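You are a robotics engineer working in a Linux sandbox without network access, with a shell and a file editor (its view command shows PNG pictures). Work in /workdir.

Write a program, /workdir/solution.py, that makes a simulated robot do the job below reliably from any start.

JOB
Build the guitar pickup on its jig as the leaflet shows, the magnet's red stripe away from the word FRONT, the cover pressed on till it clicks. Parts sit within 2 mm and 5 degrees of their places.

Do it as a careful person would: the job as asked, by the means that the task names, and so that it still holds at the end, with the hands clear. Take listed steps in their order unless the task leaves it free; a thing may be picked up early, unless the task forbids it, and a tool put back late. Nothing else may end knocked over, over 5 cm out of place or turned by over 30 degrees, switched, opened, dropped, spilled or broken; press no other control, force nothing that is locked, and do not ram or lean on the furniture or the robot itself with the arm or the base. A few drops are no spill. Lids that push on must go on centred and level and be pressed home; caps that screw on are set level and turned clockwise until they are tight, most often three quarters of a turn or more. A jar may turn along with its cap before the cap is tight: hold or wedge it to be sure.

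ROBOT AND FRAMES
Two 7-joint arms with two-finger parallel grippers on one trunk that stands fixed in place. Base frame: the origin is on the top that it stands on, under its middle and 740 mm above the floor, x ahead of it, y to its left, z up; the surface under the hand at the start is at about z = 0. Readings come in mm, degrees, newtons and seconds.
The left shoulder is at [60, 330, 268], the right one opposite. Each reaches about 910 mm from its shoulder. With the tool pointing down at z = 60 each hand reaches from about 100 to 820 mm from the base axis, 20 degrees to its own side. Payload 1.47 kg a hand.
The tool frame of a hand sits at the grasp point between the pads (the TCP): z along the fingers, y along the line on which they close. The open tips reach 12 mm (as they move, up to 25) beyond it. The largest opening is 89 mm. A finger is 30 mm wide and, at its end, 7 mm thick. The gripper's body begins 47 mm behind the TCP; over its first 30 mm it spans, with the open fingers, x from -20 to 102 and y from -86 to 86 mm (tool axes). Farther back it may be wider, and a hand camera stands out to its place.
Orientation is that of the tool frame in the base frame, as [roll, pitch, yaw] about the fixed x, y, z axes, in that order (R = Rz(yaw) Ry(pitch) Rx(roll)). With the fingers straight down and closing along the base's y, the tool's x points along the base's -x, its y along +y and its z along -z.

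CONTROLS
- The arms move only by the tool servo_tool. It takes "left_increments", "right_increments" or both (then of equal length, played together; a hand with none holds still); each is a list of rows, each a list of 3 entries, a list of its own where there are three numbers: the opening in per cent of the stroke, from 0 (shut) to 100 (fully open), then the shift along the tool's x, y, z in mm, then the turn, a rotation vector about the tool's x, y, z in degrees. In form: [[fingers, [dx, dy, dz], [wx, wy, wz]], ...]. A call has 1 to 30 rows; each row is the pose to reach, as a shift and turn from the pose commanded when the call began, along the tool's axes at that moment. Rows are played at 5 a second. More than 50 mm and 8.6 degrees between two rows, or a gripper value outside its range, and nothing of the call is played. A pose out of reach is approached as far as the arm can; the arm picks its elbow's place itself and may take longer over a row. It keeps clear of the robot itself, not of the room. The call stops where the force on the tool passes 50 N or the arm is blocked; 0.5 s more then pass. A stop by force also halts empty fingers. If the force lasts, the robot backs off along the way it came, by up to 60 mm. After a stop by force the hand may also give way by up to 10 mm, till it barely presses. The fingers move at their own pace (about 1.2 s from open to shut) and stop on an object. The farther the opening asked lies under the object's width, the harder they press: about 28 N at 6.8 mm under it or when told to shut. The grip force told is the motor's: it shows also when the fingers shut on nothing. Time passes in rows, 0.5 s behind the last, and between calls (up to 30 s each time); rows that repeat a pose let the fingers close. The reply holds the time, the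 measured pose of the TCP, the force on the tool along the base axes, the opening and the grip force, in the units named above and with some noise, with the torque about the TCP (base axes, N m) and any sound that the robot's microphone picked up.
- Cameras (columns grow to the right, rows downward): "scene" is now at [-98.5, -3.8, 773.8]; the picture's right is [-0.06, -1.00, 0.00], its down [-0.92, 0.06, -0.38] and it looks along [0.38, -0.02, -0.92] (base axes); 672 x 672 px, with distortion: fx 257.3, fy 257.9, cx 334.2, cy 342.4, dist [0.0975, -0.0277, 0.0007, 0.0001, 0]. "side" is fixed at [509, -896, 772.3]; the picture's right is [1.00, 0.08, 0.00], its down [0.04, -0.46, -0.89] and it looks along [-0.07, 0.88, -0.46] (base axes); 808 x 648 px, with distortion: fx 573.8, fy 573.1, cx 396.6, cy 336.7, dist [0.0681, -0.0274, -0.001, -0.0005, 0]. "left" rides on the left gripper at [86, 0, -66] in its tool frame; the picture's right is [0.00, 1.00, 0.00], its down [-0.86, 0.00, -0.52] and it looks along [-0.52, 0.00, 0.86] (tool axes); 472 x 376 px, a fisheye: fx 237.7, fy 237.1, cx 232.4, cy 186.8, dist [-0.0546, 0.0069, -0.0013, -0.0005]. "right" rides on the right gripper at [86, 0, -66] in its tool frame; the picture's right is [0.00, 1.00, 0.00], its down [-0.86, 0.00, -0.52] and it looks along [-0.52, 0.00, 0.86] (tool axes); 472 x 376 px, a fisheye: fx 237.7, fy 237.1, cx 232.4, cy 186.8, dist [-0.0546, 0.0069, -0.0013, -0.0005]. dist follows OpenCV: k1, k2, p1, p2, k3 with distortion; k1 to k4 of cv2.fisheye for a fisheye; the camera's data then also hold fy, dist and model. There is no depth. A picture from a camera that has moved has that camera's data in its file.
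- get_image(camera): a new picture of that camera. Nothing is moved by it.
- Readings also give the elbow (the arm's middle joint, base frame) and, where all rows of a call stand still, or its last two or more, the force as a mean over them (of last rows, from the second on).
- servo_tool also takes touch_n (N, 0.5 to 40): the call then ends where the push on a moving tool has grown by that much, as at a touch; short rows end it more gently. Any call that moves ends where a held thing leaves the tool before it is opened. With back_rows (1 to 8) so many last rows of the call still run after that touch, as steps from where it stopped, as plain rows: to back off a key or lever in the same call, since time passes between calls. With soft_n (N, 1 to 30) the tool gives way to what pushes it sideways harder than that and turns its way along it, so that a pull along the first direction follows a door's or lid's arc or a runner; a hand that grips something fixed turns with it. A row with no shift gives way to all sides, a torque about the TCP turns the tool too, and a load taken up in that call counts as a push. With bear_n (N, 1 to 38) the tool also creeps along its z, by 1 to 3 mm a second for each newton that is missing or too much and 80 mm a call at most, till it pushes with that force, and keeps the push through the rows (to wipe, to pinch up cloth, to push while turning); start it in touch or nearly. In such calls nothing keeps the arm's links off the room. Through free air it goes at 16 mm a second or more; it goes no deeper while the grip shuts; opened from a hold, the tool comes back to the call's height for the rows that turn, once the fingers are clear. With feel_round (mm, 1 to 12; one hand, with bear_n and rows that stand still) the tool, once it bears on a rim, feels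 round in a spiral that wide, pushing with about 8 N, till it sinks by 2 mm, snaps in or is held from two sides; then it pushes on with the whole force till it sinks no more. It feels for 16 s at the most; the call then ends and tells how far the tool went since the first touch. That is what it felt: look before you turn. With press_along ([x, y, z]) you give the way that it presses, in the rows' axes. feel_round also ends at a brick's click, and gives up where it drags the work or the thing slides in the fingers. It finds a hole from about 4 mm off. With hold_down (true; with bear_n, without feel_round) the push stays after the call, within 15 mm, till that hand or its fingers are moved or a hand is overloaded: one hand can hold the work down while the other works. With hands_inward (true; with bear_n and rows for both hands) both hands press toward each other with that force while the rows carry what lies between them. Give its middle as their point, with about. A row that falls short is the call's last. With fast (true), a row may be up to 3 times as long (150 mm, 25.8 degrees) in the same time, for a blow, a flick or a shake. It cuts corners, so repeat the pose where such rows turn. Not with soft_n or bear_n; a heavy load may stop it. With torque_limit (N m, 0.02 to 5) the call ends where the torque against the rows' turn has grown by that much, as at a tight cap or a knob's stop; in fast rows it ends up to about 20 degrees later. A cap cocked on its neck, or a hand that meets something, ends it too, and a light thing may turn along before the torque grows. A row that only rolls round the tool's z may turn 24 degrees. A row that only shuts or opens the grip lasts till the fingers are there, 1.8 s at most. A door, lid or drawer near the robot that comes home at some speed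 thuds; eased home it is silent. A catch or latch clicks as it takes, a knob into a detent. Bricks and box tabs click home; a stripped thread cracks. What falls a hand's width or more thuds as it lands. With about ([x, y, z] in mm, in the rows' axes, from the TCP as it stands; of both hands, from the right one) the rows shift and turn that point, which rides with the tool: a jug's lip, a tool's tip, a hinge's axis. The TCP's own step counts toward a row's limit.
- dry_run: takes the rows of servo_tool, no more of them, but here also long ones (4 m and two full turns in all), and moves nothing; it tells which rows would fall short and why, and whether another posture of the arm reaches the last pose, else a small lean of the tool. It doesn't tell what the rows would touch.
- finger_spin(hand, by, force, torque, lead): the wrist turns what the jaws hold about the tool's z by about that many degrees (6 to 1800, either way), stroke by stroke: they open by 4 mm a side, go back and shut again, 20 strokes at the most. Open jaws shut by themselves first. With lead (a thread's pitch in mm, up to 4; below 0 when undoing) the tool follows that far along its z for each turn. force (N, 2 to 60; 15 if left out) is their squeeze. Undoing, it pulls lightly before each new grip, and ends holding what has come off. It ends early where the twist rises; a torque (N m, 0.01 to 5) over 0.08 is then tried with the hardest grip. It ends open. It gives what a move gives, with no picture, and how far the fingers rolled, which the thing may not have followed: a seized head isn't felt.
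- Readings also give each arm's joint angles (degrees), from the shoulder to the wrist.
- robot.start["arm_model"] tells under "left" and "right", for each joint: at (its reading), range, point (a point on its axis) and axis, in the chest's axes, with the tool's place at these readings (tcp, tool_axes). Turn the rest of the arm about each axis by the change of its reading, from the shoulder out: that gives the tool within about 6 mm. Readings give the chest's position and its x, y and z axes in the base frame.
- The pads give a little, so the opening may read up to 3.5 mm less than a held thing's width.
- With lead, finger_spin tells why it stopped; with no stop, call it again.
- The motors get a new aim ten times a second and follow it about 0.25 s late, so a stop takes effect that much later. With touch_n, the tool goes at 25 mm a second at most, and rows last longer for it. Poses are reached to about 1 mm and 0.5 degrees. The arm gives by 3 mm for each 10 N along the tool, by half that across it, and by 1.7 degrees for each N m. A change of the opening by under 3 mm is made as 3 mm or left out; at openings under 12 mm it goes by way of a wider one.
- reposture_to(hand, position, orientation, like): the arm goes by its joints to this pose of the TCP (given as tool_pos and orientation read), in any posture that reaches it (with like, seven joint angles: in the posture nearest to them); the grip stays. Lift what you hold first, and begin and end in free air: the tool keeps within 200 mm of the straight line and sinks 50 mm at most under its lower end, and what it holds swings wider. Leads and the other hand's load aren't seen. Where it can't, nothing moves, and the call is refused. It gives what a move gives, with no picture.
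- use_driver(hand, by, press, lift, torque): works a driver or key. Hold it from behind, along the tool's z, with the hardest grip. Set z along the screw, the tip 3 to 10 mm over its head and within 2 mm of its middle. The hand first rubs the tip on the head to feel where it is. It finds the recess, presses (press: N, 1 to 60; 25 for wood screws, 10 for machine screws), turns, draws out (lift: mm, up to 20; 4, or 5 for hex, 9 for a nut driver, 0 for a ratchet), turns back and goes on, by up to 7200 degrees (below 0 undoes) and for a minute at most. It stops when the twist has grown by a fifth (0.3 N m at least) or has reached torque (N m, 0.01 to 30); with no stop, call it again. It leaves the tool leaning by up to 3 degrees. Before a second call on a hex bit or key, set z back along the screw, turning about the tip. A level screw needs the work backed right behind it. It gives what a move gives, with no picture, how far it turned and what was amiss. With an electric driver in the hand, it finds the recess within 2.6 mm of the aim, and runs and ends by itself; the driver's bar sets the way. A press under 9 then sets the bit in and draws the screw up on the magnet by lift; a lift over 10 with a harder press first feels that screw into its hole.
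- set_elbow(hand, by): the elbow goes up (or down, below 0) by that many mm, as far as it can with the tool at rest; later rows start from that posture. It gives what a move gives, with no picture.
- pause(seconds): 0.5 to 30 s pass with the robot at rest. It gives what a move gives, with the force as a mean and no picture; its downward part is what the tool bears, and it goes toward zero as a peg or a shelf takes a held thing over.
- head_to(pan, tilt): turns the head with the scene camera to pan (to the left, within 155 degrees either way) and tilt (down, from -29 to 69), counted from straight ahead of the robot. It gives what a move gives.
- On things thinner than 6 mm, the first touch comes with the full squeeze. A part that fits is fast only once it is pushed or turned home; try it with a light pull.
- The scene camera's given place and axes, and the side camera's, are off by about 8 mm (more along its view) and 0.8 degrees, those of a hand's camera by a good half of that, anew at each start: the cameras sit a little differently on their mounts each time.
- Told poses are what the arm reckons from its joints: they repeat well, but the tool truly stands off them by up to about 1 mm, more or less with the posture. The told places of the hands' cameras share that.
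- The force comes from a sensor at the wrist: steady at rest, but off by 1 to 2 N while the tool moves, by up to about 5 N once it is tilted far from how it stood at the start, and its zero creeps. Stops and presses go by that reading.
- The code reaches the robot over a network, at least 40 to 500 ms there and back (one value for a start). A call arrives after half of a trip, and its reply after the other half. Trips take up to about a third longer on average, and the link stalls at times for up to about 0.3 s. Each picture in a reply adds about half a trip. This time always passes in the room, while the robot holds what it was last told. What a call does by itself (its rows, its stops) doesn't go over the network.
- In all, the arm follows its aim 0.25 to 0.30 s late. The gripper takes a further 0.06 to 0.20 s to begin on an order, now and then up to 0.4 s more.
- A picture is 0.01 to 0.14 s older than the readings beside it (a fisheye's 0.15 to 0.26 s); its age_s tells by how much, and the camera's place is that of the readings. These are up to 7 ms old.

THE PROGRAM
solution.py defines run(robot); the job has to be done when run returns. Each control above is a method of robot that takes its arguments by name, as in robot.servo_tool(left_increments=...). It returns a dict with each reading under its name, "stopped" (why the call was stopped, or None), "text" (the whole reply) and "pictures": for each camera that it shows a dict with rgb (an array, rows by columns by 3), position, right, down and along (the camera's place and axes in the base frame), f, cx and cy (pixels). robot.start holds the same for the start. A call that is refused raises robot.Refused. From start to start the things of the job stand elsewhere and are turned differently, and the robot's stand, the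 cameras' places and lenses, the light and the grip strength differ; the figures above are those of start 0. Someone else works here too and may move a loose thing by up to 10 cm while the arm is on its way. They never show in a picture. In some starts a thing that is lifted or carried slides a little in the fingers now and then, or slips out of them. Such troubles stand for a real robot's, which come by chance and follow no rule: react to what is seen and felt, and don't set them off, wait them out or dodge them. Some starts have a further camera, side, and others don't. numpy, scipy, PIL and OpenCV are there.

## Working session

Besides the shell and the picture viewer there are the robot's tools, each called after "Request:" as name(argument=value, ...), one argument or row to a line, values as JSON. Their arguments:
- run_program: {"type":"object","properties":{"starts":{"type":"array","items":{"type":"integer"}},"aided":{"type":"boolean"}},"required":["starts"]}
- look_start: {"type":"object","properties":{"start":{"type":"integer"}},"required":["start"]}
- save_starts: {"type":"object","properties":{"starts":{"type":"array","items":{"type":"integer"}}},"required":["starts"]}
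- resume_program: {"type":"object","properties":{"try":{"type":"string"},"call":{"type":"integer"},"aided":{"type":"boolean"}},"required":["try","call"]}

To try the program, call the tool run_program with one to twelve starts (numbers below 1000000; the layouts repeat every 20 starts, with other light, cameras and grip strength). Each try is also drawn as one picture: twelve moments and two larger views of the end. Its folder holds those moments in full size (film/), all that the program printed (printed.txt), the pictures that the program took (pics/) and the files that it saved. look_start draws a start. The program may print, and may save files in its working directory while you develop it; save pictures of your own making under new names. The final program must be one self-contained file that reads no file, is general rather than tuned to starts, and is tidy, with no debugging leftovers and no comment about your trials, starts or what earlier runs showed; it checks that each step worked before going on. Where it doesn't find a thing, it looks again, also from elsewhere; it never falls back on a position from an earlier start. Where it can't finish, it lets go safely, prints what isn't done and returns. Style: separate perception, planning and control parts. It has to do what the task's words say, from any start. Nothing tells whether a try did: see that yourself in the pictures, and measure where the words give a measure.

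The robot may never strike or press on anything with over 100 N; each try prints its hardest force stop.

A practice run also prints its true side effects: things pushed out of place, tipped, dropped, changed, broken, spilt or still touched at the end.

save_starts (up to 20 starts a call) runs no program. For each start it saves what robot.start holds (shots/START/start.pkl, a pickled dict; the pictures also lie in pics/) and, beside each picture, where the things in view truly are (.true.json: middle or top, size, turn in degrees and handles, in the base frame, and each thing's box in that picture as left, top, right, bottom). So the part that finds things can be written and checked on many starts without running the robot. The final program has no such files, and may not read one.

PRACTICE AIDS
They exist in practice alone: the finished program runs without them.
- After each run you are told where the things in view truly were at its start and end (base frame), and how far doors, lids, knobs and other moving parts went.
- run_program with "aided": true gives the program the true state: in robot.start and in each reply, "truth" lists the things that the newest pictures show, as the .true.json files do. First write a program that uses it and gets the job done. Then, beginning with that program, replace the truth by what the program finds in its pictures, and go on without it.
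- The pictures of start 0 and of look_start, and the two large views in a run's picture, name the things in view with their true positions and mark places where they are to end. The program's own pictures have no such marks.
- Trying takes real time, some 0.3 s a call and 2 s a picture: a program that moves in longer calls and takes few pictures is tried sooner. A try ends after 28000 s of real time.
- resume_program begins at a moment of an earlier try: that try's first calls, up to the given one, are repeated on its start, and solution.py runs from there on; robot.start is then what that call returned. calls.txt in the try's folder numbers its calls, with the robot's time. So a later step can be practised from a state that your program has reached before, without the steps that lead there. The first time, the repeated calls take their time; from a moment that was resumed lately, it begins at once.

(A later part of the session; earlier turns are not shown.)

Request:
run_program(
  starts=[300,301,302,303,304,305,306,307,308,309],
)

```text
start 300: the program ran to its end; ended at 656 s after 423 calls; force stops 0; side effects: none; picture: runs/043_start300/film.png
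truly, at the start (base frame, mm): pickup baseplate middle [106.0, 44.0, 16.0], turned -9.0 degrees; bar magnet middle [290.0, 180.0, 20.0], turned 90.0 degrees; black coil bobbin middle [393.0, -1.0, 6.0], turned -63.0 degrees; cream coil bobbin middle [122.0, -39.0, 10.0], turned 69.0 degrees; pickup cover middle [259.0, -136.0, 19.0], turned 103.0 degrees; guitar pickup leaflet middle [544.0, -56.0, 133.0], turned -87.0 degrees; pickup jig middle [245.0, 40.0, 22.0], turned -90.0 degrees; pickup work board middle [245.0, 40.0, 9.0], turned -90.0 degrees; drum pad set volume knob middle [761.0, -220.0, 84.0], turned to 0.0 degrees (shut 0.0, open 270.0); yellow pedal lead middle [264.0, -423.0, 4.0]; drum pad set power switch middle [756.0, -370.0, 90.0], turned to -0.0 degrees (shut 0.0, open 36.0)
truly, at the end (base frame, mm): pickup baseplate middle [245.0, 40.0, 38.0], turned -90.0 degrees; bar magnet middle [245.0, 40.0, 39.0], turned -89.0 degrees; black coil bobbin middle [237.0, 40.0, 47.0], turned -90.0 degrees; cream coil bobbin middle [253.0, 40.0, 47.0], turned 90.0 degrees; pickup cover middle [245.0, 40.0, 45.0], turned 90.0 degrees; yellow pedal lead middle [264.0, -423.0, 4.0]; green pedal lead middle [264.0, -507.0, 4.0]; blue pedal lead middle [264.0, 503.0, 4.0]; yellow patch plug middle [155.0, -402.0, 7.0], turned -90.0 degrees; yellow patch plug middle [155.0, -444.0, 7.0], turned -90.0 degrees; green patch plug middle [155.0, -486.0, 7.0], turned -90.0 degrees; blue patch plug middle [155.0, 482.0, 7.0], turned -90.0 degrees; green patch plug middle [155.0, -528.0, 7.0], turned -90.0 degrees; blue patch plug middle [155.0, 524.0, 7.0], turned -90.0 degrees; red pedal lead middle [264.0, 587.0, 4.0]; red patch plug middle [155.0, 566.0, 7.0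], turned -90.0 degrees
truly, parts that move: drum pad set volume knob turns from 0 (shut) to 270 (open) degrees: 0 at the start, 0 to 0 on the way, 0 at the end; drum pad set power switch turns from 0 (shut) to 36 (open) degrees: -0 at the start, -0 to -0 on the way, -0 at the end
Trying again: the black bobbin did not come up.
Trying again: the cream bobbin did not come up.
The pickup is built, and its cover has clicked.

start 301: the program ran to its end; ended at 514 s after 305 calls; force stops 0; side effects: none; picture: runs/043_start301/film.png
truly, at the start (base frame, mm): pickup baseplate middle [192.0, 174.0, 16.0], turned 98.0 degrees; bar magnet middle [340.0, 130.0, 20.0], turned 90.0 degrees; black coil bobbin middle [403.0, -154.0, 15.0], turned -109.0 degrees; cream coil bobbin middle [200.0, -123.0, 15.0], turned 101.0 degrees; pickup cover middle [311.0, -155.0, 19.0], turned 93.0 degrees; guitar pickup leaflet middle [581.0, 59.0, 133.0], turned -85.0 degrees; pickup jig middle [295.0, -10.0, 22.0], turned -90.0 degrees; pickup work board middle [295.0, -10.0, 9.0], turned -90.0 degrees; yellow pedal lead middle [314.0, -473.0, 4.0]; yellow patch plug middle [205.0, -452.0, 7.0], turned -90.0 degrees; yellow patch plug middle [205.0, -494.0, 7.0], turned -90.0 degrees; green pedal lead middle [314.0, -557.0, 4.0]
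truly, at the end (base frame, mm): pickup baseplate middle [296.0, -10.0, 38.0], turned 90.0 degrees; bar magnet middle [295.0, -9.0, 39.0], turned -90.0 degrees; black coil bobbin middle [288.0, -10.0, 47.0], turned -90.0 degrees; cream coil bobbin middle [304.0, -10.0, 47.0], turned 91.0 degrees; pickup cover middle [296.0, -10.0, 45.0], turned 90.0 degrees; blue pedal lead middle [314.0, 453.0, 4.0]; yellow pedal lead middle [314.0, -473.0, 4.0]; yellow patch plug middle [205.0, -452.0, 7.0], turned -90.0 degrees; blue patch plug middle [205.0, 432.0, 7.0], turned -90.0 degrees; blue patch plug middle [205.0, 474.0, 7.0], turned -90.0 degrees; yellow patch plug middle [205.0, -494.0, 7.0], turned -90.0 degrees; red pedal lead middle [314.0, 537.0, 4.0]; red patch plug middle [205.0, 516.0, 7.0], turned -90.0 degrees; green patch plug middle [205.0, -536.0, 7.0], turned -90.0 degrees; green pedal lead middle [314.0, -557.0, 4.0]; red patch plug middle [205.0, 558.0, 7.0], turned -90.0 degrees
The pickup is built, and its cover has clicked.

start 302: the program ran to its end; ended at 587 s after 546 calls; force stops 0; side effects: none; picture: runs/043_start302/film.png
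truly, at the start (base frame, mm): pickup baseplate middle [113.0, 228.0, 11.0], turned -84.0 degrees; bar magnet middle [290.0, 180.0, 20.0], turned 90.0 degrees; black coil bobbin middle [404.0, 150.0, 6.0], turned 42.0 degrees; cream coil bobbin middle [156.0, -131.0, 15.0], turned 21.0 degrees; pickup cover middle [243.0, -132.0, 19.0], turned -56.0 degrees; guitar pickup leaflet middle [548.0, 63.0, 133.0], turned -89.0 degrees; pickup jig middle [245.0, 40.0, 22.0], turned -90.0 degrees; pickup work board middle [245.0, 40.0, 9.0], turned -90.0 degrees; blue pedal lead middle [264.0, 503.0, 4.0]
truly, at the end (base frame, mm): pickup baseplate middle [245.0, 40.0, 38.0], turned -90.0 degrees; bar magnet middle [245.0, 40.0, 39.0], turned -90.0 degrees; black coil bobbin middle [237.0, 40.0, 47.0], turned 90.0 degrees; cream coil bobbin middle [253.0, 40.0, 47.0], turned 90.0 degrees; pickup cover middle [245.0, 40.0, 45.0], turned -90.0 degrees; yellow pedal lead middle [264.0, -423.0, 4.0]; blue pedal lead middle [264.0, 503.0, 4.0]; green pedal lead middle [264.0, -507.0, 4.0]; yellow patch plug middle [155.0, -402.0, 7.0], turned -90.0 degrees; yellow patch plug middle [155.0, -444.0, 7.0], turned -90.0 degrees; blue patch plug middle [155.0, 482.0, 7.0], turned -90.0 degrees; green patch plug middle [155.0, -486.0, 7.0], turned -90.0 degrees; green patch plug middle [155.0, -528.0, 7.0], turned -90.0 degrees; red pedal lead middle [264.0, 587.0, 4.0]; red patch plug middle [155.0, 608.0, 7.0], turned -90.0 degrees
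Trying again: the baseplate has been moved.
The pickup is built, and its cover has clicked.

start 303: the program ran to its end; ended at 704 s after 421 calls; force stops 0; side effects: none; picture: runs/043_start303/film.png
truly, at the start (base frame, mm): pickup baseplate middle [189.0, 96.0, 16.0], turned -2.0 degrees; bar magnet middle [340.0, 230.0, 20.0], turned 90.0 degrees; black coil bobbin middle [378.0, 230.0, 15.0], turned 110.0 degrees; cream coil bobbin middle [259.0, -127.0, 12.0], turned 23.0 degrees; pickup cover middle [297.0, -28.0, 19.0], turned 45.0 degrees; guitar pickup leaflet middle [576.0, 51.0, 133.0], turned -81.0 degrees; pickup jig middle [295.0, 90.0, 22.0], turned -90.0 degrees; pickup work board middle [295.0, 90.0, 9.0], turned -90.0 degrees; blue pedal lead middle [314.0, 553.0, 4.0]; blue patch plug middle [205.0, 532.0, 7.0], turned -90.0 degrees; blue patch plug middle [205.0, 574.0, 7.0], turned -90.0 degrees
truly, at the end (base frame, mm): pickup baseplate middle [295.0, 90.0, 38.0], turned -90.0 degrees; bar magnet middle [295.0, 90.0, 39.0], turned -89.0 degrees; black coil bobbin middle [287.0, 90.0, 47.0], turned 90.0 degrees; cream coil bobbin middle [303.0, 90.0, 47.0], turned 90.0 degrees; pickup cover middle [295.0, 90.0, 45.0], turned 90.0 degrees; green pedal lead middle [314.0, -457.0, 4.0]; yellow pedal lead middle [314.0, -373.0, 4.0]; green patch plug middle [205.0, -436.0, 7.0], turned -90.0 degrees; yellow patch plug middle [205.0, -394.0, 7.0], turned -90.0 degrees; green patch plug middle [205.0, -478.0, 7.0], turned -90.0 degrees; yellow patch plug middle [205.0, -352.0, 7.0], turned -90.0 degrees; blue patch plug middle [205.0, 532.0, 7.0], turned -90.0 degrees; blue pedal lead middle [314.0,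 553.0, 4.0]; blue patch plug middle [205.0, 574.0, 7.0], turned -90.0 degrees; red patch plug middle [205.0, 616.0, 7.0], turned -90.0 degrees; red pedal lead middle [314.0, 637.0, 4.0]
truly, parts that move: teal box left side turns from 90 (shut) to 0 (open) degrees: 0 at the start, 0 to 0 on the way, 0 at the end
Trying again: the left hand did not get through (stopped in row 12 (left hand): the held thing left the tool; the commanded pose is now the measured one).
The pickup is built, and its cover has clicked.

start 304: the program ran to its end; ended at 794 s after 522 calls; force stops 0; side effects: none; picture: runs/043_start304/film.png
truly, at the start (base frame, mm): pickup baseplate middle [206.0, 66.0, 20.0], turned -121.0 degrees; bar magnet middle [340.0, 130.0, 20.0], turned 90.0 degrees; black coil bobbin middle [456.0, -22.0, 6.0], turned 4.0 degrees; cream coil bobbin middle [208.0, -78.0, 15.0], turned -134.0 degrees; pickup cover middle [293.0, -150.0, 19.0], turned -90.0 degrees; pickup jig middle [295.0, -10.0, 22.0], turned -90.0 degrees; pickup work board middle [295.0, -10.0, 9.0], turned -90.0 degrees; guitar pickup leaflet middle [610.0, -11.0, 133.0], turned -92.0 degrees; yellow pedal lead middle [314.0, -473.0, 4.0]; yellow patch plug middle [205.0, -452.0, 7.0], turned -90.0 degrees; blue pedal lead middle [314.0, 453.0, 4.0]
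truly, at the end (base frame, mm): pickup baseplate middle [295.0, -10.0, 38.0], turned -90.0 degrees; bar magnet middle [295.0, -10.0, 39.0], turned -90.0 degrees; black coil bobbin middle [287.0, -10.0, 47.0], turned -91.0 degrees; cream coil bobbin middle [303.0, -10.0, 47.0], turned 90.0 degrees; pickup cover middle [295.0, -10.0, 45.0], turned -91.0 degrees; blue pedal lead middle [314.0, 453.0, 4.0]; yellow pedal lead middle [314.0, -473.0, 4.0]; blue patch plug middle [205.0, 432.0, 7.0], turned -90.0 degrees; blue patch plug middle [205.0, 474.0, 7.0], turned -90.0 degrees; yellow patch plug middle [205.0, -452.0, 7.0], turned -90.0 degrees; yellow patch plug middle [205.0, -494.0, 7.0], turned -90.0 degrees; red pedal lead middle [314.0, 537.0, 4.0]; red patch plug middle [205.0, 516.0, 7.0], turned -90.0 degrees; green patch plug middle [205.0, -536.0, 7.0], turned -90.0 degrees; green pedal lead middle [314.0, -557.0, 4.0]; red patch plug middle [205.0, 558.0, 7.0], turned -90.0 degrees
truly, parts that move: drum pad set volume knob turns from 0 (shut) to 270 (open) degrees: 0 at the start, 0 to 0 on the way, 0 at the end
Trying again: the right hand did not get through (stopped in row 7 (right hand): the held thing left the tool; the commanded pose is now the measured one).
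Trying again: the right hand did not get through (stopped in row 3 (right hand): the held thing left the tool; the commanded pose is now the measured one).
The pickup is built, and its cover has clicked.

start 305: the program ran to its end; ended at 601 s after 327 calls; force stops 0; side effects: none; picture: runs/043_start305/film.png
truly, at the start (base frame, mm): pickup baseplate middle [232.0, 161.0, 20.0], turned -127.0 degrees; bar magnet middle [340.0, 130.0, 20.0], turned 90.0 degrees; black coil bobbin middle [433.0, -100.0, 6.0], turned -63.0 degrees; cream coil bobbin middle [158.0, 103.0, 6.0], turned -64.0 degrees; pickup cover middle [312.0, -210.0, 19.0], turned 146.0 degrees; guitar pickup leaflet middle [592.0, -20.0, 133.0], turned -94.0 degrees; pickup jig middle [295.0, -10.0, 22.0], turned -90.0 degrees; pickup work board middle [295.0, -10.0, 9.0], turned -90.0 degrees; blue pedal lead middle [314.0, 453.0, 4.0]; blue patch plug middle [205.0, 432.0, 7.0], turned -90.0 degrees; red pedal lead middle [314.0, 537.0, 4.0]; blue patch plug middle [205.0, 474.0, 7.0], turned -90.0 degrees; drum pad set volume knob middle [811.0, -270.0, 84.0], turned to 0.0 degrees (shut 0.0, open 270.0); red patch plug middle [205.0, 516.0, 7.0], turned -90.0 degrees; yellow pedal lead middle [314.0, -473.0, 4.0]
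truly, at the end (base frame, mm): pickup baseplate middle [295.0, -10.0, 38.0], turned -90.0 degrees; bar magnet middle [295.0, -10.0, 39.0], turned -89.0 degrees; black coil bobbin middle [287.0, -10.0, 47.0], turned 90.0 degrees; cream coil bobbin middle [303.0, -10.0, 47.0], turned 90.0 degrees; pickup cover middle [295.0, -10.0, 45.0], turned 91.0 degrees; blue pedal lead middle [314.0, 453.0, 4.0]; yellow pedal lead middle [314.0, -473.0, 4.0]; yellow patch plug middle [205.0, -452.0, 7.0], turned -90.0 degrees; blue patch plug middle [205.0, 432.0, 7.0], turned -90.0 degrees; blue patch plug middle [205.0, 474.0, 7.0], turned -90.0 degrees; yellow patch plug middle [205.0, -494.0, 7.0], turned -90.0 degrees; red pedal lead middle [314.0, 537.0, 4.0]; red patch plug middle [205.0, 516.0, 7.0], turned -90.0 degrees; green patch plug middle [205.0, -536.0, 7.0], turned -90.0 degrees; green pedal lead middle [314.0, -557.0, 4.0]; red patch plug middle [205.0, 558.0, 7.0], turned -90.0 degrees
truly, parts that move: drum pad set volume knob turns from 0 (shut) to 270 (open) degrees: 0 at the start, 0 to 0 on the way, 0 at the end
The pickup is built, and its cover has clicked.

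start 306: the program ran to its end; ended at 467 s after 305 calls; force stops 0; side effects: none; picture: runs/043_start306/film.png
truly, at the start (base frame, mm): pickup baseplate middle [257.0, 217.0, 20.0], turned 145.0 degrees; bar magnet middle [340.0, 180.0, 20.0], turned 90.0 degrees; black coil bobbin middle [445.0, 166.0, 6.0], turned 53.0 degrees; cream coil bobbin middle [170.0, -75.0, 11.0], turned -147.0 degrees; pickup cover middle [281.0, -130.0, 19.0], turned -29.0 degrees; guitar pickup leaflet middle [607.0, -14.0, 133.0], turned -88.0 degrees; pickup jig middle [295.0, 40.0, 22.0], turned -90.0 degrees; pickup work board middle [295.0, 40.0, 9.0], turned -90.0 degrees; blue pedal lead middle [314.0, 503.0, 4.0]; blue patch plug middle [205.0, 482.0, 7.0], turned -90.0 degrees; blue patch plug middle [205.0, 524.0, 7.0], turned -90.0 degrees; yellow pedal lead middle [314.0, -423.0, 4.0]
truly, at the end (base frame, mm): pickup baseplate middle [295.0, 40.0, 38.0], turned 90.0 degrees; bar magnet middle [295.0, 40.0, 39.0], turned -89.0 degrees; black coil bobbin middle [287.0, 40.0, 47.0], turned 90.0 degrees; cream coil bobbin middle [302.0, 39.0, 47.0], turned -90.0 degrees; pickup cover middle [295.0, 40.0, 45.0], turned -89.0 degrees; yellow pedal lead middle [314.0, -423.0, 4.0]; yellow patch plug middle [205.0, -402.0, 7.0], turned -90.0 degrees; yellow patch plug middle [205.0, -444.0, 7.0], turned -90.0 degrees; green pedal lead middle [314.0, -507.0, 4.0]; blue pedal lead middle [314.0, 503.0, 4.0]; blue patch plug middle [205.0, 482.0, 7.0], turned -90.0 degrees; green patch plug middle [205.0, -486.0, 7.0], turned -90.0 degrees; blue patch plug middle [205.0, 524.0, 7.0], turned -90.0 degrees; green patch plug middle [205.0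, -528.0, 7.0], turned -90.0 degrees; red patch plug middle [205.0, 566.0, 7.0], turned -90.0 degrees; red pedal lead middle [314.0, 587.0, 4.0]
The pickup is built, and its cover has clicked.

start 307: the program ran to its end; ended at 463 s after 314 calls; force stops 0; side effects: none; picture: runs/043_start307/film.png
truly, at the start (base frame, mm): pickup baseplate middle [209.0, 136.0, 20.0], turned 104.0 degrees; bar magnet middle [340.0, 130.0, 20.0], turned 90.0 degrees; black coil bobbin middle [387.0, -185.0, 15.0], turned -89.0 degrees; cream coil bobbin middle [189.0, -51.0, 15.0], turned -92.0 degrees; pickup cover middle [293.0, -150.0, 19.0], turned -90.0 degrees; guitar pickup leaflet middle [563.0, -102.0, 133.0], turned -100.0 degrees; pickup jig middle [295.0, -10.0, 22.0], turned -90.0 degrees; pickup work board middle [295.0, -10.0, 9.0], turned -90.0 degrees; yellow pedal lead middle [314.0, -473.0, 4.0]; yellow patch plug middle [205.0, -452.0, 7.0], turned -90.0 degrees; blue pedal lead middle [314.0, 453.0, 4.0]; yellow patch plug middle [205.0, -494.0, 7.0], turned -90.0 degrees; blue patch plug middle [205.0, 432.0, 7.0], turned -90.0 degrees
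truly, at the end (base frame, mm): pickup baseplate middle [295.0, -10.0, 38.0], turned 90.0 degrees; bar magnet middle [295.0, -10.0, 39.0], turned -90.0 degrees; black coil bobbin middle [286.0, -10.0, 47.0], turned -90.0 degrees; cream coil bobbin middle [303.0, -10.0, 47.0], turned -90.0 degrees; pickup cover middle [295.0, -10.0, 45.0], turned -90.0 degrees; blue pedal lead middle [314.0, 453.0, 4.0]; yellow pedal lead middle [314.0, -473.0, 4.0]; blue patch plug middle [205.0, 432.0, 7.0], turned -90.0 degrees; yellow patch plug middle [205.0, -452.0, 7.0], turned -90.0 degrees; blue patch plug middle [205.0, 474.0, 7.0], turned -90.0 degrees; yellow patch plug middle [205.0, -494.0, 7.0], turned -90.0 degrees; red pedal lead middle [314.0, 537.0, 4.0]; red patch plug middle [205.0, 516.0, 7.0], turned -90.0 degrees; green pedal lead middle [314.0, -557.0, 4.0]; green patch plug middle [205.0, -536.0, 7.0], turned -90.0 degrees; red patch plug middle [205.0, 558.0, 7.0], turned -90.0 degrees
The pickup is built, and its cover has clicked.

start 308: the program ran to its end; ended at 501 s after 337 calls; force stops 0; side effects: none; picture: runs/043_start308/film.png
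truly, at the start (base frame, mm): pickup baseplate middle [181.0, -17.0, 16.0], turned -3.0 degrees; bar magnet middle [340.0, 130.0, 20.0], turned 90.0 degrees; black coil bobbin middle [445.0, 88.0, 6.0], turned -130.0 degrees; cream coil bobbin middle [166.0, -97.0, 7.0], turned 81.0 degrees; pickup cover middle [293.0, -150.0, 19.0], turned -90.0 degrees; guitar pickup leaflet middle [608.0, 5.0, 133.0], turned -89.0 degrees; pickup jig middle [295.0, -10.0, 22.0], turned -90.0 degrees; pickup work board middle [295.0, -10.0, 9.0], turned -90.0 degrees; blue pedal lead middle [314.0, 453.0, 4.0]; blue patch plug middle [205.0, 432.0, 7.0], turned -90.0 degrees; yellow pedal lead middle [314.0, -473.0, 4.0]; blue patch plug middle [205.0, 474.0, 7.0], turned -90.0 degrees
truly, at the end (base frame, mm): pickup baseplate middle [295.0, -10.0, 38.0], turned -90.0 degrees; bar magnet middle [295.0, -10.0, 39.0], turned -90.0 degrees; black coil bobbin middle [287.0, -10.0, 47.0], turned -90.0 degrees; cream coil bobbin middle [302.0, -10.0, 47.0], turned -90.0 degrees; pickup cover middle [295.0, -10.0, 45.0], turned -89.0 degrees; blue pedal lead middle [314.0, 453.0, 4.0]; yellow pedal lead middle [314.0, -473.0, 4.0]; blue patch plug middle [205.0, 432.0, 7.0], turned -90.0 degrees; yellow patch plug middle [205.0, -452.0, 7.0], turned -90.0 degrees; blue patch plug middle [205.0, 474.0, 7.0], turned -90.0 degrees; yellow patch plug middle [205.0, -494.0, 7.0], turned -90.0 degrees; red pedal lead middle [314.0, 537.0, 4.0]; red patch plug middle [205.0, 516.0, 7.0], turned -90.0 degrees; green patch plug middle [205.0, -536.0, 7.0], turned -90.0 degrees; green pedal lead middle [314.0, -557.0, 4.0]; red patch plug middle [205.0, 558.0, 7.0], turned -90.0 degrees
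truly, parts that move: drum pad set volume knob turns from 0 (shut) to 270 (open) degrees: 0 at the start, 0 to 0 on the way, 0 at the end
The pickup is built, and its cover has clicked.

start 309: the program ran to its end; ended at 660 s after 503 calls; force stops 0; side effects: none; picture: runs/043_start309/film.png
truly, at the start (base frame, mm): pickup baseplate middle [156.0, 56.0, 16.0], turned -129.0 degrees; bar magnet middle [340.0, 230.0, 20.0], turned 90.0 degrees; black coil bobbin middle [438.0, 0.0, 6.0], turned -96.0 degrees; cream coil bobbin middle [313.0, -136.0, 6.0], turned 24.0 degrees; pickup cover middle [283.0, -37.0, 19.0], turned 16.0 degrees; guitar pickup leaflet middle [586.0, 68.0, 133.0], turned -93.0 degrees; pickup jig middle [295.0, 90.0, 22.0], turned -90.0 degrees; pickup work board middle [295.0, 90.0, 9.0], turned -90.0 degrees; yellow pedal lead middle [314.0, -373.0, 4.0]; drum pad set volume knob middle [811.0, -170.0, 84.0], turned to 0.0 degrees (shut 0.0, open 270.0); yellow patch plug middle [205.0, -352.0, 7.0], turned -90.0 degrees; drum pad set power switch middle [806.0, -320.0, 90.0], turned to -0.0 degrees (shut 0.0, open 36.0); green pedal lead middle [314.0, -457.0, 4.0]; yellow patch plug middle [205.0, -394.0, 7.0], turned -90.0 degrees; blue pedal lead middle [314.0, 553.0, 4.0]; green patch plug middle [205.0, -436.0, 7.0], turned -90.0 degrees
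truly, at the end (base frame, mm): pickup baseplate middle [295.0, 90.0, 38.0], turned 90.0 degrees; bar magnet middle [295.0, 90.0, 39.0], turned -90.0 degrees; black coil bobbin middle [287.0, 90.0, 47.0], turned -90.0 degrees; cream coil bobbin middle [303.0, 90.0, 47.0], turned -90.0 degrees; pickup cover middle [295.0, 90.0, 45.0], turned 90.0 degrees; green pedal lead middle [314.0, -457.0, 4.0]; yellow pedal lead middle [314.0, -373.0, 4.0]; green patch plug middle [205.0, -436.0, 7.0], turned -90.0 degrees; yellow patch plug middle [205.0, -394.0, 7.0], turned -90.0 degrees; green patch plug middle [205.0, -478.0, 7.0], turned -90.0 degrees; yellow patch plug middle [205.0, -352.0, 7.0], turned -90.0 degrees; blue patch plug middle [205.0, 532.0, 7.0], turned -90.0 degrees; blue pedal lead middle [314.0, 553.0, 4.0]; blue patch plug middle [205.0, 574.0, 7.0], turned -90.0 degrees; red patch plug middle [205.0, 616.0, 7.0], turned -90.0 degrees; red pedal lead middle [314.0, 637.0, 4.0]
truly, parts that move: drum pad set volume knob turns from 0 (shut) to 270 (open) degrees: 0 at the start, 0 to 0 on the way, 0 at the end; drum pad set power switch turns from 0 (shut) to 36 (open) degrees: -0 at the start, -0 to -0 on the way, -0 at the end
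Trying again: the magnet does not go in.
Trying again: the left hand did not get through (stopped in row 3 (left hand): the held thing left the tool; the commanded pose is now the measured one).
The pickup is built, and its cover has clicked.
```

View /workdir/runs/043_start309/film.png

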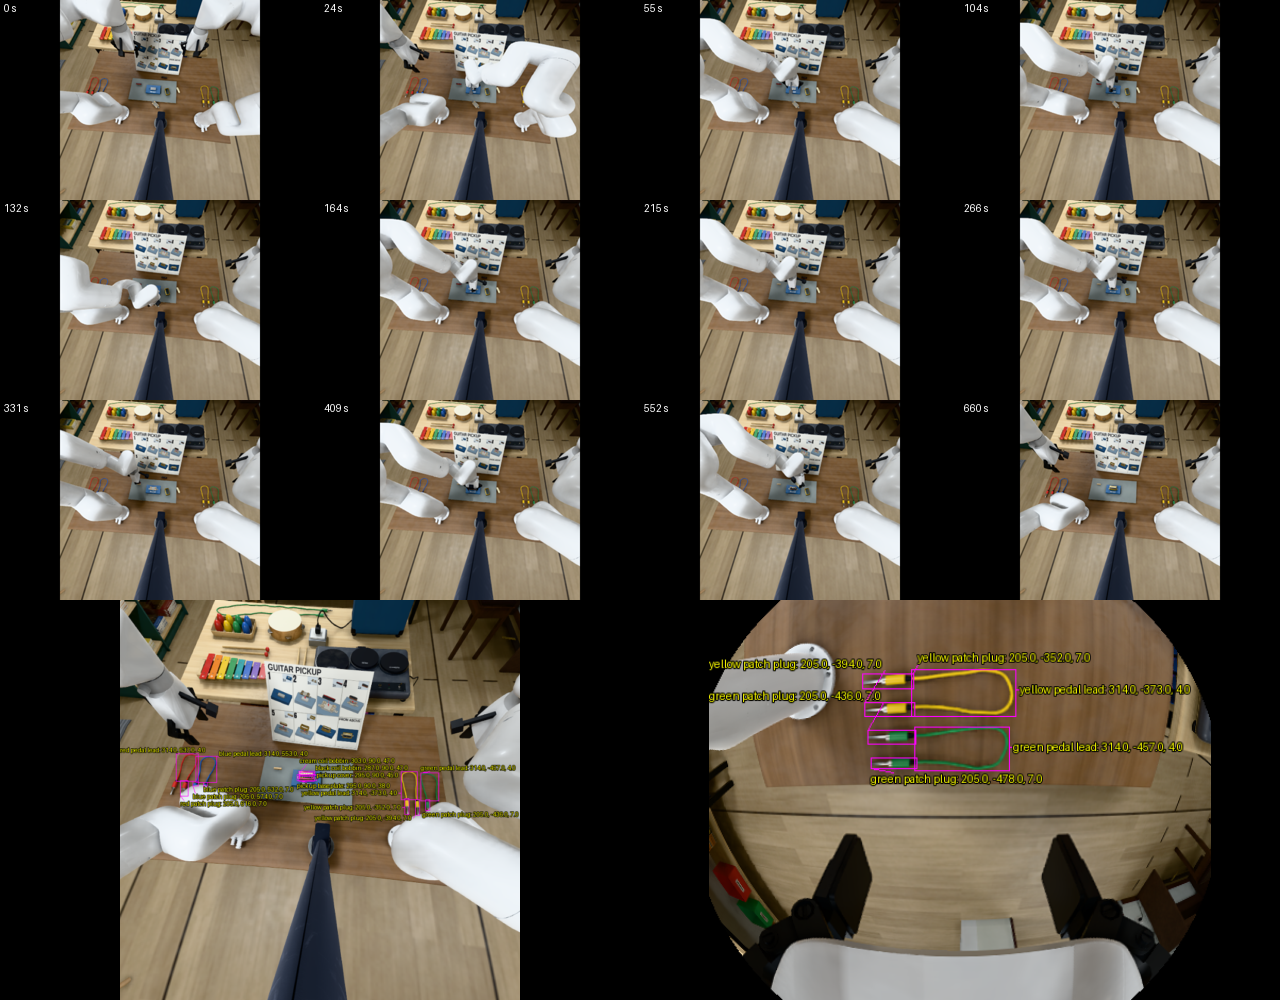

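```bash
cd /workdir; ls runs/043_start309 runs/043_start309/film; df -h /workdir | tail -1; for s in 300 303 304 309; do echo == $s; grep -n -i -E "thud|left the tool|crack" runs/043_start$s/calls.txt | cut -c1-200 | head -5; done; head -3 runs/043_start309/calls.txt | cut -c1-200
```

```text
runs/043_start309:
calls.txt
film
film.png
pics
printed.txt
solution.py

runs/043_start309/film:
00_0s.png
01_24s.png
02_55s.png
03_104s.png
04_132s.png
05_164s.png
06_215s.png
07_266s.png
08_331s.png
09_409s.png
10_552s.png
11_660s.png
/dev/vda        252G  9.8G   72G  12% /
== 300
== 303
== 304
== 309
1 3.2 s servo_tool
2 6.4 s servo_tool
3 9.2 s servo_tool
```

Request:
run_program(
  starts=[310,311,312,313,314,315,316,317,318,319],
)

```text
start 310: the program ran to its end; ended at 577 s after 367 calls; force stops 0; side effects: none; picture: runs/044_start310/film.png
truly, at the start (base frame, mm): pickup baseplate middle [174.0, 37.0, 16.0], turned -24.0 degrees; bar magnet middle [340.0, 130.0, 20.0], turned 90.0 degrees; black coil bobbin middle [436.0, -181.0, 6.0], turned 171.0 degrees; cream coil bobbin middle [180.0, -44.0, 12.0], turned -115.0 degrees; pickup cover middle [302.0, -196.0, 19.0], turned -76.0 degrees; guitar pickup leaflet middle [579.0, -15.0, 133.0], turned -91.0 degrees; pickup jig middle [295.0, -10.0, 22.0], turned -90.0 degrees; pickup work board middle [295.0, -10.0, 9.0], turned -90.0 degrees; yellow pedal lead middle [314.0, -473.0, 4.0]; yellow patch plug middle [205.0, -452.0, 7.0], turned -90.0 degrees; yellow patch plug middle [205.0, -494.0, 7.0], turned -90.0 degrees; green pedal lead middle [314.0, -557.0, 4.0]; green patch plug middle [205.0, -536.0, 7.0], turned -90.0 degrees
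truly, at the end (base frame, mm): pickup baseplate middle [295.0, -10.0, 38.0], turned -90.0 degrees; bar magnet middle [295.0, -10.0, 39.0], turned -90.0 degrees; black coil bobbin middle [287.0, -10.0, 47.0], turned -90.0 degrees; cream coil bobbin middle [303.0, -10.0, 47.0], turned 90.0 degrees; pickup cover middle [295.0, -10.0, 45.0], turned -90.0 degrees; blue pedal lead middle [314.0, 453.0, 4.0]; yellow pedal lead middle [314.0, -473.0, 4.0]; blue patch plug middle [205.0, 432.0, 7.0], turned -90.0 degrees; yellow patch plug middle [205.0, -452.0, 7.0], turned -90.0 degrees; blue patch plug middle [205.0, 474.0, 7.0], turned -90.0 degrees; yellow patch plug middle [205.0, -494.0, 7.0], turned -90.0 degrees; red pedal lead middle [314.0, 537.0, 4.0]; red patch plug middle [205.0, 516.0, 7.0], turned -90.0 degrees; green patch plug middle [205.0, -536.0, 7.0], turned -90.0 degrees; green pedal lead middle [314.0, -557.0, 4.0]; red patch plug middle [205.0, 558.0, 7.0], turned -90.0 degrees
truly, parts that move: drum pad set volume knob turns from 0 (shut) to 270 (open) degrees: 0 at the start, 0 to 0 on the way, 0 at the end; drum pad set power switch turns from 0 (shut) to 36 (open) degrees: -0 at the start, -0 to -0 on the way, -0 at the end
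The pickup is built, and its cover has clicked.

start 311: the program ran to its end; ended at 488 s after 348 calls; force stops 0; side effects: none; picture: runs/044_start311/film.png
truly, at the start (base frame, mm): pickup baseplate middle [188.0, 73.0, 16.0], turned -127.0 degrees; bar magnet middle [340.0, 130.0, 20.0], turned 90.0 degrees; black coil bobbin middle [451.0, 34.0, 6.0], turned -158.0 degrees; cream coil bobbin middle [157.0, 215.0, 6.0], turned -89.0 degrees; pickup cover middle [293.0, -150.0, 19.0], turned -90.0 degrees; guitar pickup leaflet middle [596.0, 22.0, 133.0], turned -91.0 degrees; blue pedal lead middle [314.0, 453.0, 4.0]; pickup jig middle [295.0, -10.0, 22.0], turned -90.0 degrees; pickup work board middle [295.0, -10.0, 9.0], turned -90.0 degrees; blue patch plug middle [205.0, 432.0, 7.0], turned -90.0 degrees; red pedal lead middle [314.0, 537.0, 4.0]; blue patch plug middle [205.0, 474.0, 7.0], turned -90.0 degrees; red patch plug middle [205.0, 516.0, 7.0], turned -90.0 degrees; red patch plug middle [205.0, 558.0, 7.0], turned -90.0 degrees; drum pad set volume knob middle [811.0, -270.0, 84.0], turned to 0.0 degrees (shut 0.0, open 270.0)
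truly, at the end (base frame, mm): pickup baseplate middle [295.0, -10.0, 38.0], turned 90.0 degrees; bar magnet middle [295.0, -10.0, 39.0], turned -90.0 degrees; black coil bobbin middle [288.0, -10.0, 47.0], turned -90.0 degrees; cream coil bobbin middle [303.0, -10.0, 47.0], turned -90.0 degrees; pickup cover middle [295.0, -10.0, 45.0], turned -90.0 degrees; blue pedal lead middle [314.0, 453.0, 4.0]; yellow pedal lead middle [314.0, -473.0, 4.0]; blue patch plug middle [205.0, 432.0, 7.0], turned -90.0 degrees; yellow patch plug middle [205.0, -452.0, 7.0], turned -90.0 degrees; blue patch plug middle [205.0, 474.0, 7.0], turned -90.0 degrees; yellow patch plug middle [205.0, -494.0, 7.0], turned -90.0 degrees; red pedal lead middle [314.0, 537.0, 4.0]; red patch plug middle [205.0, 516.0, 7.0], turned -90.0 degrees; green patch plug middle [205.0, -536.0, 7.0], turned -90.0 degrees; green pedal lead middle [314.0, -557.0, 4.0]; red patch plug middle [205.0, 558.0, 7.0], turned -90.0 degrees
truly, parts that move: drum pad set volume knob turns from 0 (shut) to 270 (open) degrees: 0 at the start, 0 to 0 on the way, 0 at the end
Trying again: the baseplate did not come up.
The pickup is built, and its cover has clicked.

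start 312: the program ran to its end; ended at 597 s after 375 calls; force stops 0; side effects: none; picture: runs/044_start312/film.png
truly, at the start (base frame, mm): pickup baseplate middle [111.0, -11.0, 11.0], turned -91.0 degrees; bar magnet middle [290.0, 180.0, 20.0], turned 90.0 degrees; black coil bobbin middle [383.0, -37.0, 6.0], turned -67.0 degrees; cream coil bobbin middle [118.0, -150.0, 6.0], turned -110.0 degrees; pickup cover middle [248.0, -112.0, 19.0], turned -43.0 degrees; guitar pickup leaflet middle [525.0, 130.0, 133.0], turned -92.0 degrees; pickup jig middle [245.0, 40.0, 22.0], turned -90.0 degrees; pickup work board middle [245.0, 40.0, 9.0], turned -90.0 degrees; yellow pedal lead middle [264.0, -423.0, 4.0]; yellow patch plug middle [155.0, -402.0, 7.0], turned -90.0 degrees
truly, at the end (base frame, mm): pickup baseplate middle [245.0, 40.0, 38.0], turned -90.0 degrees; bar magnet middle [245.0, 40.0, 39.0], turned -90.0 degrees; black coil bobbin middle [237.0, 41.0, 47.0], turned 90.0 degrees; cream coil bobbin middle [253.0, 41.0, 47.0], turned 90.0 degrees; pickup cover middle [245.0, 40.0, 45.0], turned 90.0 degrees; yellow pedal lead middle [264.0, -423.0, 4.0]; blue pedal lead middle [264.0, 503.0, 4.0]; green pedal lead middle [264.0, -507.0, 4.0]; yellow patch plug middle [155.0, -402.0, 7.0], turned -90.0 degrees; yellow patch plug middle [155.0, -444.0, 7.0], turned -90.0 degrees; green patch plug middle [155.0, -486.0, 7.0], turned -90.0 degrees; blue patch plug middle [155.0, 524.0, 7.0], turned -90.0 degrees; green patch plug middle [155.0, -528.0, 7.0], turned -90.0 degrees; red pedal lead middle [264.0, 587.0, 4.0]; red patch plug middle [155.0, 566.0, 7.0], turned -90.0 degrees; red patch plug middle [155.0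, 608.0, 7.0], turned -90.0 degrees
truly, parts that move: drum pad set volume knob turns from 0 (shut) to 270 (open) degrees: 0 at the start, 0 to 0 on the way, 0 at the end
The pickup is built, and its cover has clicked.

start 313: the program ran to its end; ended at 683 s after 448 calls; force stops 0; side effects: none; picture: runs/044_start313/film.png
truly, at the start (base frame, mm): pickup baseplate middle [145.0, 38.0, 16.0], turned -38.0 degrees; bar magnet middle [290.0, 180.0, 20.0], turned 90.0 degrees; black coil bobbin middle [316.0, -150.0, 15.0], turned 84.0 degrees; cream coil bobbin middle [120.0, -72.0, 11.0], turned -41.0 degrees; pickup cover middle [252.0, -153.0, 19.0], turned -116.0 degrees; guitar pickup leaflet middle [516.0, 34.0, 133.0], turned -96.0 degrees; pickup jig middle [245.0, 40.0, 22.0], turned -90.0 degrees; pickup work board middle [245.0, 40.0, 9.0], turned -90.0 degrees; yellow pedal lead middle [264.0, -423.0, 4.0]; drum pad set volume knob middle [761.0, -220.0, 84.0], turned to 0.0 degrees (shut 0.0, open 270.0); yellow patch plug middle [155.0, -402.0, 7.0], turned -90.0 degrees; drum pad set power switch middle [756.0, -370.0, 90.0], turned to -0.0 degrees (shut 0.0, open 36.0); green pedal lead middle [264.0, -507.0, 4.0]; yellow patch plug middle [155.0, -444.0, 7.0], turned -90.0 degrees
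truly, at the end (base frame, mm): pickup baseplate middle [245.0, 40.0, 38.0], turned -90.0 degrees; bar magnet middle [245.0, 40.0, 39.0], turned -90.0 degrees; black coil bobbin middle [237.0, 40.0, 47.0], turned 90.0 degrees; cream coil bobbin middle [253.0, 40.0, 47.0], turned 90.0 degrees; pickup cover middle [245.0, 40.0, 45.0], turned -91.0 degrees; yellow pedal lead middle [264.0, -423.0, 4.0]; blue pedal lead middle [264.0, 503.0, 4.0]; green pedal lead middle [264.0, -507.0, 4.0]; yellow patch plug middle [155.0, -402.0, 7.0], turned -90.0 degrees; yellow patch plug middle [155.0, -444.0, 7.0], turned -90.0 degrees; blue patch plug middle [155.0, 482.0, 7.0], turned -90.0 degrees; green patch plug middle [155.0, -486.0, 7.0], turned -90.0 degrees; blue patch plug middle [155.0, 524.0, 7.0], turned -90.0 degrees; red pedal lead middle [264.0, 587.0, 4.0]; green patch plug middle [155.0, -528.0, 7.0], turned -90.0 degrees; red patch plug middle [155.0, 566.0, 7.0], turned -90.0 degrees
truly, parts that move: drum pad set volume knob turns from 0 (shut) to 270 (open) degrees: 0 at the start, 0 to 0 on the way, 0 at the end; drum pad set power switch turns from 0 (shut) to 36 (open) degrees: -0 at the start, -0 to -0 on the way, -0 at the end
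Trying again: the left arm refused a move: row 1 steps farther than a row can; nothing moved.
Trying again: the cream bobbin did not come up.
Trying again: the cream bobbin did not come up.
The pickup is built, and its cover has clicked.

start 314: the program ran to its end; ended at 521 s after 353 calls; force stops 0; side effects: none; picture: runs/044_start314/film.png
truly, at the start (base frame, mm): pickup baseplate middle [87.0, 71.0, 16.0], turned 22.0 degrees; bar magnet middle [240.0, 180.0, 20.0], turned 90.0 degrees; black coil bobbin middle [355.0, -38.0, 6.0], turned -110.0 degrees; cream coil bobbin middle [145.0, -133.0, 15.0], turned -107.0 degrees; pickup cover middle [193.0, -100.0, 19.0], turned -90.0 degrees; guitar pickup leaflet middle [493.0, -16.0, 133.0], turned -89.0 degrees; pickup jig middle [195.0, 40.0, 22.0], turned -90.0 degrees; pickup work board middle [195.0, 40.0, 9.0], turned -90.0 degrees; yellow pedal lead middle [214.0, -423.0, 4.0]
truly, at the end (base frame, mm): pickup baseplate middle [195.0, 40.0, 38.0], turned -90.0 degrees; bar magnet middle [195.0, 39.0, 39.0], turned -90.0 degrees; black coil bobbin middle [187.0, 40.0, 47.0], turned -90.0 degrees; cream coil bobbin middle [203.0, 40.0, 47.0], turned 91.0 degrees; pickup cover middle [195.0, 40.0, 45.0], turned -89.0 degrees; yellow pedal lead middle [214.0, -423.0, 4.0]; green pedal lead middle [214.0, -507.0, 4.0]; blue pedal lead middle [214.0, 503.0, 4.0]; yellow patch plug middle [105.0, -402.0, 7.0], turned -90.0 degrees; yellow patch plug middle [105.0, -444.0, 7.0], turned -90.0 degrees; red pedal lead middle [214.0, 587.0, 4.0]; green patch plug middle [105.0, -486.0, 7.0], turned -90.0 degrees; blue patch plug middle [105.0, 482.0, 7.0], turned -90.0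 degrees; green patch plug middle [105.0, -528.0, 7.0], turned -90.0 degrees; blue patch plug middle [105.0, 524.0, 7.0], turned -90.0 degrees; red patch plug middle [105.0, 566.0, 7.0], turned -90.0 degrees
The pickup is built, and its cover has clicked.

start 315: the program ran to its end; ended at 438 s after 294 calls; force stops 0; side effects: none; picture: runs/044_start315/film.png
truly, at the start (base frame, mm): pickup baseplate middle [161.0, 25.0, 16.0], turned -33.0 degrees; bar magnet middle [340.0, 130.0, 20.0], turned 90.0 degrees; black coil bobbin middle [456.0, -62.0, 6.0], turned -176.0 degrees; cream coil bobbin middle [209.0, -82.0, 15.0], turned 106.0 degrees; pickup cover middle [305.0, -188.0, 19.0], turned 26.0 degrees; guitar pickup leaflet middle [605.0, -37.0, 133.0], turned -92.0 degrees; pickup jig middle [295.0, -10.0, 22.0], turned -90.0 degrees; pickup work board middle [295.0, -10.0, 9.0], turned -90.0 degrees; yellow pedal lead middle [314.0, -473.0, 4.0]; yellow patch plug middle [205.0, -452.0, 7.0], turned -90.0 degrees; blue pedal lead middle [314.0, 453.0, 4.0]; yellow patch plug middle [205.0, -494.0, 7.0], turned -90.0 degrees; drum pad set volume knob middle [811.0, -270.0, 84.0], turned to 0.0 degrees (shut 0.0, open 270.0)
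truly, at the end (base frame, mm): pickup baseplate middle [295.0, -10.0, 38.0], turned -90.0 degrees; bar magnet middle [295.0, -10.0, 39.0], turned -90.0 degrees; black coil bobbin middle [287.0, -10.0, 47.0], turned -90.0 degrees; cream coil bobbin middle [303.0, -10.0, 47.0], turned -89.0 degrees; pickup cover middle [295.0, -10.0, 45.0], turned -90.0 degrees; blue pedal lead middle [314.0, 453.0, 4.0]; yellow pedal lead middle [314.0, -473.0, 4.0]; blue patch plug middle [205.0, 432.0, 7.0], turned -90.0 degrees; yellow patch plug middle [205.0, -452.0, 7.0], turned -90.0 degrees; blue patch plug middle [205.0, 474.0, 7.0], turned -90.0 degrees; yellow patch plug middle [205.0, -494.0, 7.0], turned -90.0 degrees; red pedal lead middle [314.0, 537.0, 4.0]; red patch plug middle [205.0, 516.0, 7.0], turned -90.0 degrees; green patch plug middle [205.0, -536.0, 7.0], turned -90.0 degrees; green pedal lead middle [314.0, -557.0, 4.0]; red patch plug middle [205.0, 558.0, 7.0], turned -90.0 degrees
truly, parts that move: drum pad set volume knob turns from 0 (shut) to 270 (open) degrees: 0 at the start, 0 to 0 on the way, 0 at the end
The pickup is built, and its cover has clicked.

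start 316: the program ran to its end; ended at 507 s after 340 calls; force stops 0; side effects: none; picture: runs/044_start316/film.png
truly, at the start (base frame, mm): pickup baseplate middle [161.0, 232.0, 11.0], turned 63.0 degrees; bar magnet middle [340.0, 180.0, 20.0], turned 90.0 degrees; black coil bobbin middle [454.0, -50.0, 6.0], turned -133.0 degrees; cream coil bobbin middle [157.0, -154.0, 6.0], turned 118.0 degrees; pickup cover middle [285.0, -153.0, 19.0], turned 6.0 degrees; pickup jig middle [295.0, 40.0, 22.0], turned -90.0 degrees; guitar pickup leaflet middle [604.0, -11.0, 133.0], turned -91.0 degrees; pickup work board middle [295.0, 40.0, 9.0], turned -90.0 degrees; blue pedal lead middle [314.0, 503.0, 4.0]; blue patch plug middle [205.0, 482.0, 7.0], turned -90.0 degrees
truly, at the end (base frame, mm): pickup baseplate middle [295.0, 40.0, 38.0], turned 90.0 degrees; bar magnet middle [294.0, 40.0, 39.0], turned -90.0 degrees; black coil bobbin middle [287.0, 40.0, 47.0], turned -90.0 degrees; cream coil bobbin middle [303.0, 40.0, 47.0], turned 90.0 degrees; pickup cover middle [295.0, 40.0, 45.0], turned 90.0 degrees; yellow pedal lead middle [314.0, -423.0, 4.0]; yellow patch plug middle [205.0, -402.0, 7.0], turned -90.0 degrees; yellow patch plug middle [205.0, -444.0, 7.0], turned -90.0 degrees; green pedal lead middle [314.0, -507.0, 4.0]; blue pedal lead middle [314.0, 503.0, 4.0]; blue patch plug middle [205.0, 482.0, 7.0], turned -90.0 degrees; green patch plug middle [205.0, -486.0, 7.0], turned -90.0 degrees; blue patch plug middle [205.0, 524.0, 7.0], turned -90.0 degrees; green patch plug middle [205.0, -528.0, 7.0], turned -90.0 degrees; red patch plug middle [205.0, 566.0, 7.0], turned -90.0 degrees; red pedal lead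 middle [314.0, 587.0, 4.0]
truly, parts that move: drum pad set volume knob turns from 0 (shut) to 270 (open) degrees: 0 at the start, 0 to 0 on the way, 0 at the end
The pickup is built, and its cover has clicked.

start 317: the program ran to its end; ended at 473 s after 308 calls; force stops 0; side effects: none; picture: runs/044_start317/film.png
truly, at the start (base frame, mm): pickup baseplate middle [270.0, 139.0, 20.0], turned 179.0 degrees; bar magnet middle [340.0, 180.0, 20.0], turned 90.0 degrees; black coil bobbin middle [421.0, -154.0, 11.0], turned 45.0 degrees; cream coil bobbin middle [200.0, 72.0, 15.0], turned -169.0 degrees; pickup cover middle [293.0, -100.0, 19.0], turned -90.0 degrees; guitar pickup leaflet middle [580.0, 98.0, 133.0], turned -89.0 degrees; pickup jig middle [295.0, 40.0, 22.0], turned -90.0 degrees; pickup work board middle [295.0, 40.0, 9.0], turned -90.0 degrees; blue pedal lead middle [314.0, 503.0, 4.0]; blue patch plug middle [205.0, 482.0, 7.0], turned -90.0 degrees; blue patch plug middle [205.0, 524.0, 7.0], turned -90.0 degrees; red pedal lead middle [314.0, 587.0, 4.0]
truly, at the end (base frame, mm): pickup baseplate middle [295.0, 40.0, 38.0], turned -90.0 degrees; bar magnet middle [295.0, 40.0, 39.0], turned -90.0 degrees; black coil bobbin middle [287.0, 40.0, 47.0], turned 91.0 degrees; cream coil bobbin middle [303.0, 40.0, 47.0], turned -90.0 degrees; pickup cover middle [295.0, 40.0, 45.0], turned -90.0 degrees; yellow pedal lead middle [314.0, -423.0, 4.0]; yellow patch plug middle [205.0, -402.0, 7.0], turned -90.0 degrees; yellow patch plug middle [205.0, -444.0, 7.0], turned -90.0 degrees; blue pedal lead middle [314.0, 503.0, 4.0]; green pedal lead middle [314.0, -507.0, 4.0]; blue patch plug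 middle [205.0, 482.0, 7.0], turned -90.0 degrees; green patch plug middle [205.0, -486.0, 7.0], turned -90.0 degrees; blue patch plug middle [205.0, 524.0, 7.0], turned -90.0 degrees; green patch plug middle [205.0, -528.0, 7.0], turned -90.0 degrees; red patch plug middle [205.0, 566.0, 7.0], turned -90.0 degrees; red pedal lead middle [314.0, 587.0, 4.0]
truly, parts that move: drum pad set volume knob turns from 0 (shut) to 270 (open) degrees: 0 at the start, 0 to 0 on the way, 0 at the end; drum pad set power switch turns from 0 (shut) to 36 (open) degrees: -0 at the start, -0 to -0 on the way, -0 at the end; teal box back wall turns from 90 (shut) to 0 (open) degrees: -0 at the start, -0 to -0 on the way, -0 at the end
The pickup is built, and its cover has clicked.

start 318: the program ran to its end; ended at 473 s after 343 calls; force stops 0; side effects: none; picture: runs/044_start318/film.png
truly, at the start (base frame, mm): pickup baseplate middle [220.0, -69.0, 20.0], turned 174.0 degrees; bar magnet middle [340.0, 230.0, 20.0], turned 90.0 degrees; black coil bobbin middle [404.0, 213.0, 15.0], turned -1.0 degrees; cream coil bobbin middle [161.0, 219.0, 6.0], turned -98.0 degrees; pickup cover middle [317.0, -100.0, 19.0], turned 145.0 degrees; blue pedal lead middle [314.0, 553.0, 4.0]; red pedal lead middle [314.0, 637.0, 4.0]; guitar pickup leaflet middle [593.0, 93.0, 133.0], turned -85.0 degrees; pickup jig middle [295.0, 90.0, 22.0], turned -90.0 degrees; blue patch plug middle [205.0, 532.0, 7.0], turned -90.0 degrees; pickup work board middle [295.0, 90.0, 9.0], turned -90.0 degrees; blue patch plug middle [205.0, 574.0, 7.0], turned -90.0 degrees; red patch plug middle [205.0, 616.0, 7.0], turned -90.0 degrees; red patch plug middle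 [205.0, 658.0, 7.0], turned -90.0 degrees; yellow pedal lead middle [314.0, -373.0, 4.0]
truly, at the end (base frame, mm): pickup baseplate middle [295.0, 90.0, 38.0], turned 90.0 degrees; bar magnet middle [295.0, 90.0, 39.0], turned -90.0 degrees; black coil bobbin middle [287.0, 90.0, 47.0], turned -90.0 degrees; cream coil bobbin middle [303.0, 90.0, 47.0], turned -90.0 degrees; pickup cover middle [295.0, 90.0, 45.0], turned 90.0 degrees; green pedal lead middle [314.0, -457.0, 4.0]; yellow pedal lead middle [314.0, -373.0, 4.0]; green patch plug middle [205.0, -436.0, 7.0], turned -90.0 degrees; yellow patch plug middle [205.0, -394.0, 7.0], turned -90.0 degrees; green patch plug middle [205.0, -478.0, 7.0], turned -90.0 degrees; yellow patch plug middle [205.0, -352.0, 7.0], turned -90.0 degrees; blue patch plug middle [205.0, 532.0, 7.0], turned -90.0 degrees; blue pedal lead middle [314.0, 553.0, 4.0]; blue patch plug middle [205.0, 574.0, 7.0], turned -90.0 degrees; red patch plug middle [205.0, 616.0, 7.0], turned -90.0 degrees; red pedal lead middle [314.0, 637.0, 4.0]
The pickup is built, and its cover has clicked.

start 319: the program ran to its end; ended at 922 s after 590 calls; force stops 0; side effects: none; picture: runs/044_start319/film.png
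truly, at the start (base frame, mm): pickup baseplate middle [157.0, 96.0, 11.0], turned -85.0 degrees; bar magnet middle [340.0, 130.0, 20.0], turned 90.0 degrees; black coil bobbin middle [446.0, 56.0, 6.0], turned 145.0 degrees; cream coil bobbin middle [201.0, -10.0, 15.0], turned -123.0 degrees; pickup cover middle [293.0, -150.0, 19.0], turned -90.0 degrees; guitar pickup leaflet middle [600.0, 64.0, 133.0], turned -90.0 degrees; pickup jig middle [295.0, -10.0, 22.0], turned -90.0 degrees; pickup work board middle [295.0, -10.0, 9.0], turned -90.0 degrees; blue pedal lead middle [314.0, 453.0, 4.0]; blue patch plug middle [205.0, 432.0, 7.0], turned -90.0 degrees; blue patch plug middle [205.0, 474.0, 7.0], turned -90.0 degrees; red pedal lead middle [314.0, 537.0, 4.0]
truly, at the end (base frame, mm): pickup baseplate middle [307.0, -13.0, 38.0], turned -83.0 degrees; bar magnet middle [307.0, -13.0, 39.0], turned -83.0 degrees; black coil bobbin middle [299.0, -14.0, 47.0], turned 97.0 degrees; cream coil bobbin middle [315.0, -12.0, 47.0], turned -83.0 degrees; pickup cover middle [307.0, -13.0, 45.0], turned -84.0 degrees; yellow pedal lead middle [314.0, -473.0, 4.0]; blue pedal lead middle [314.0, 453.0, 4.0]; yellow patch plug middle [205.0, -452.0, 7.0], turned -90.0 degrees; blue patch plug middle [205.0, 432.0, 7.0], turned -90.0 degrees; blue patch plug middle [205.0, 474.0, 7.0], turned -90.0 degrees; yellow patch plug middle [205.0, -494.0, 7.0], turned -90.0 degrees; red pedal lead middle [314.0, 537.0, 4.0]; red patch plug middle [205.0, 516.0, 7.0], turned -90.0 degrees; green patch plug middle [205.0, -536.0, 7.0], turned -90.0 degrees; green pedal lead middle [314.0, -557.0, 4.0]; red patch plug middle [205.0, 558.0, 7.0], turned -90.0 degrees
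Trying again: the magnet does not sit right.
Trying again: a part that was fitted is out of its place.
Trying again: the magnet has been moved.
The pickup is built, and its cover has clicked.
```

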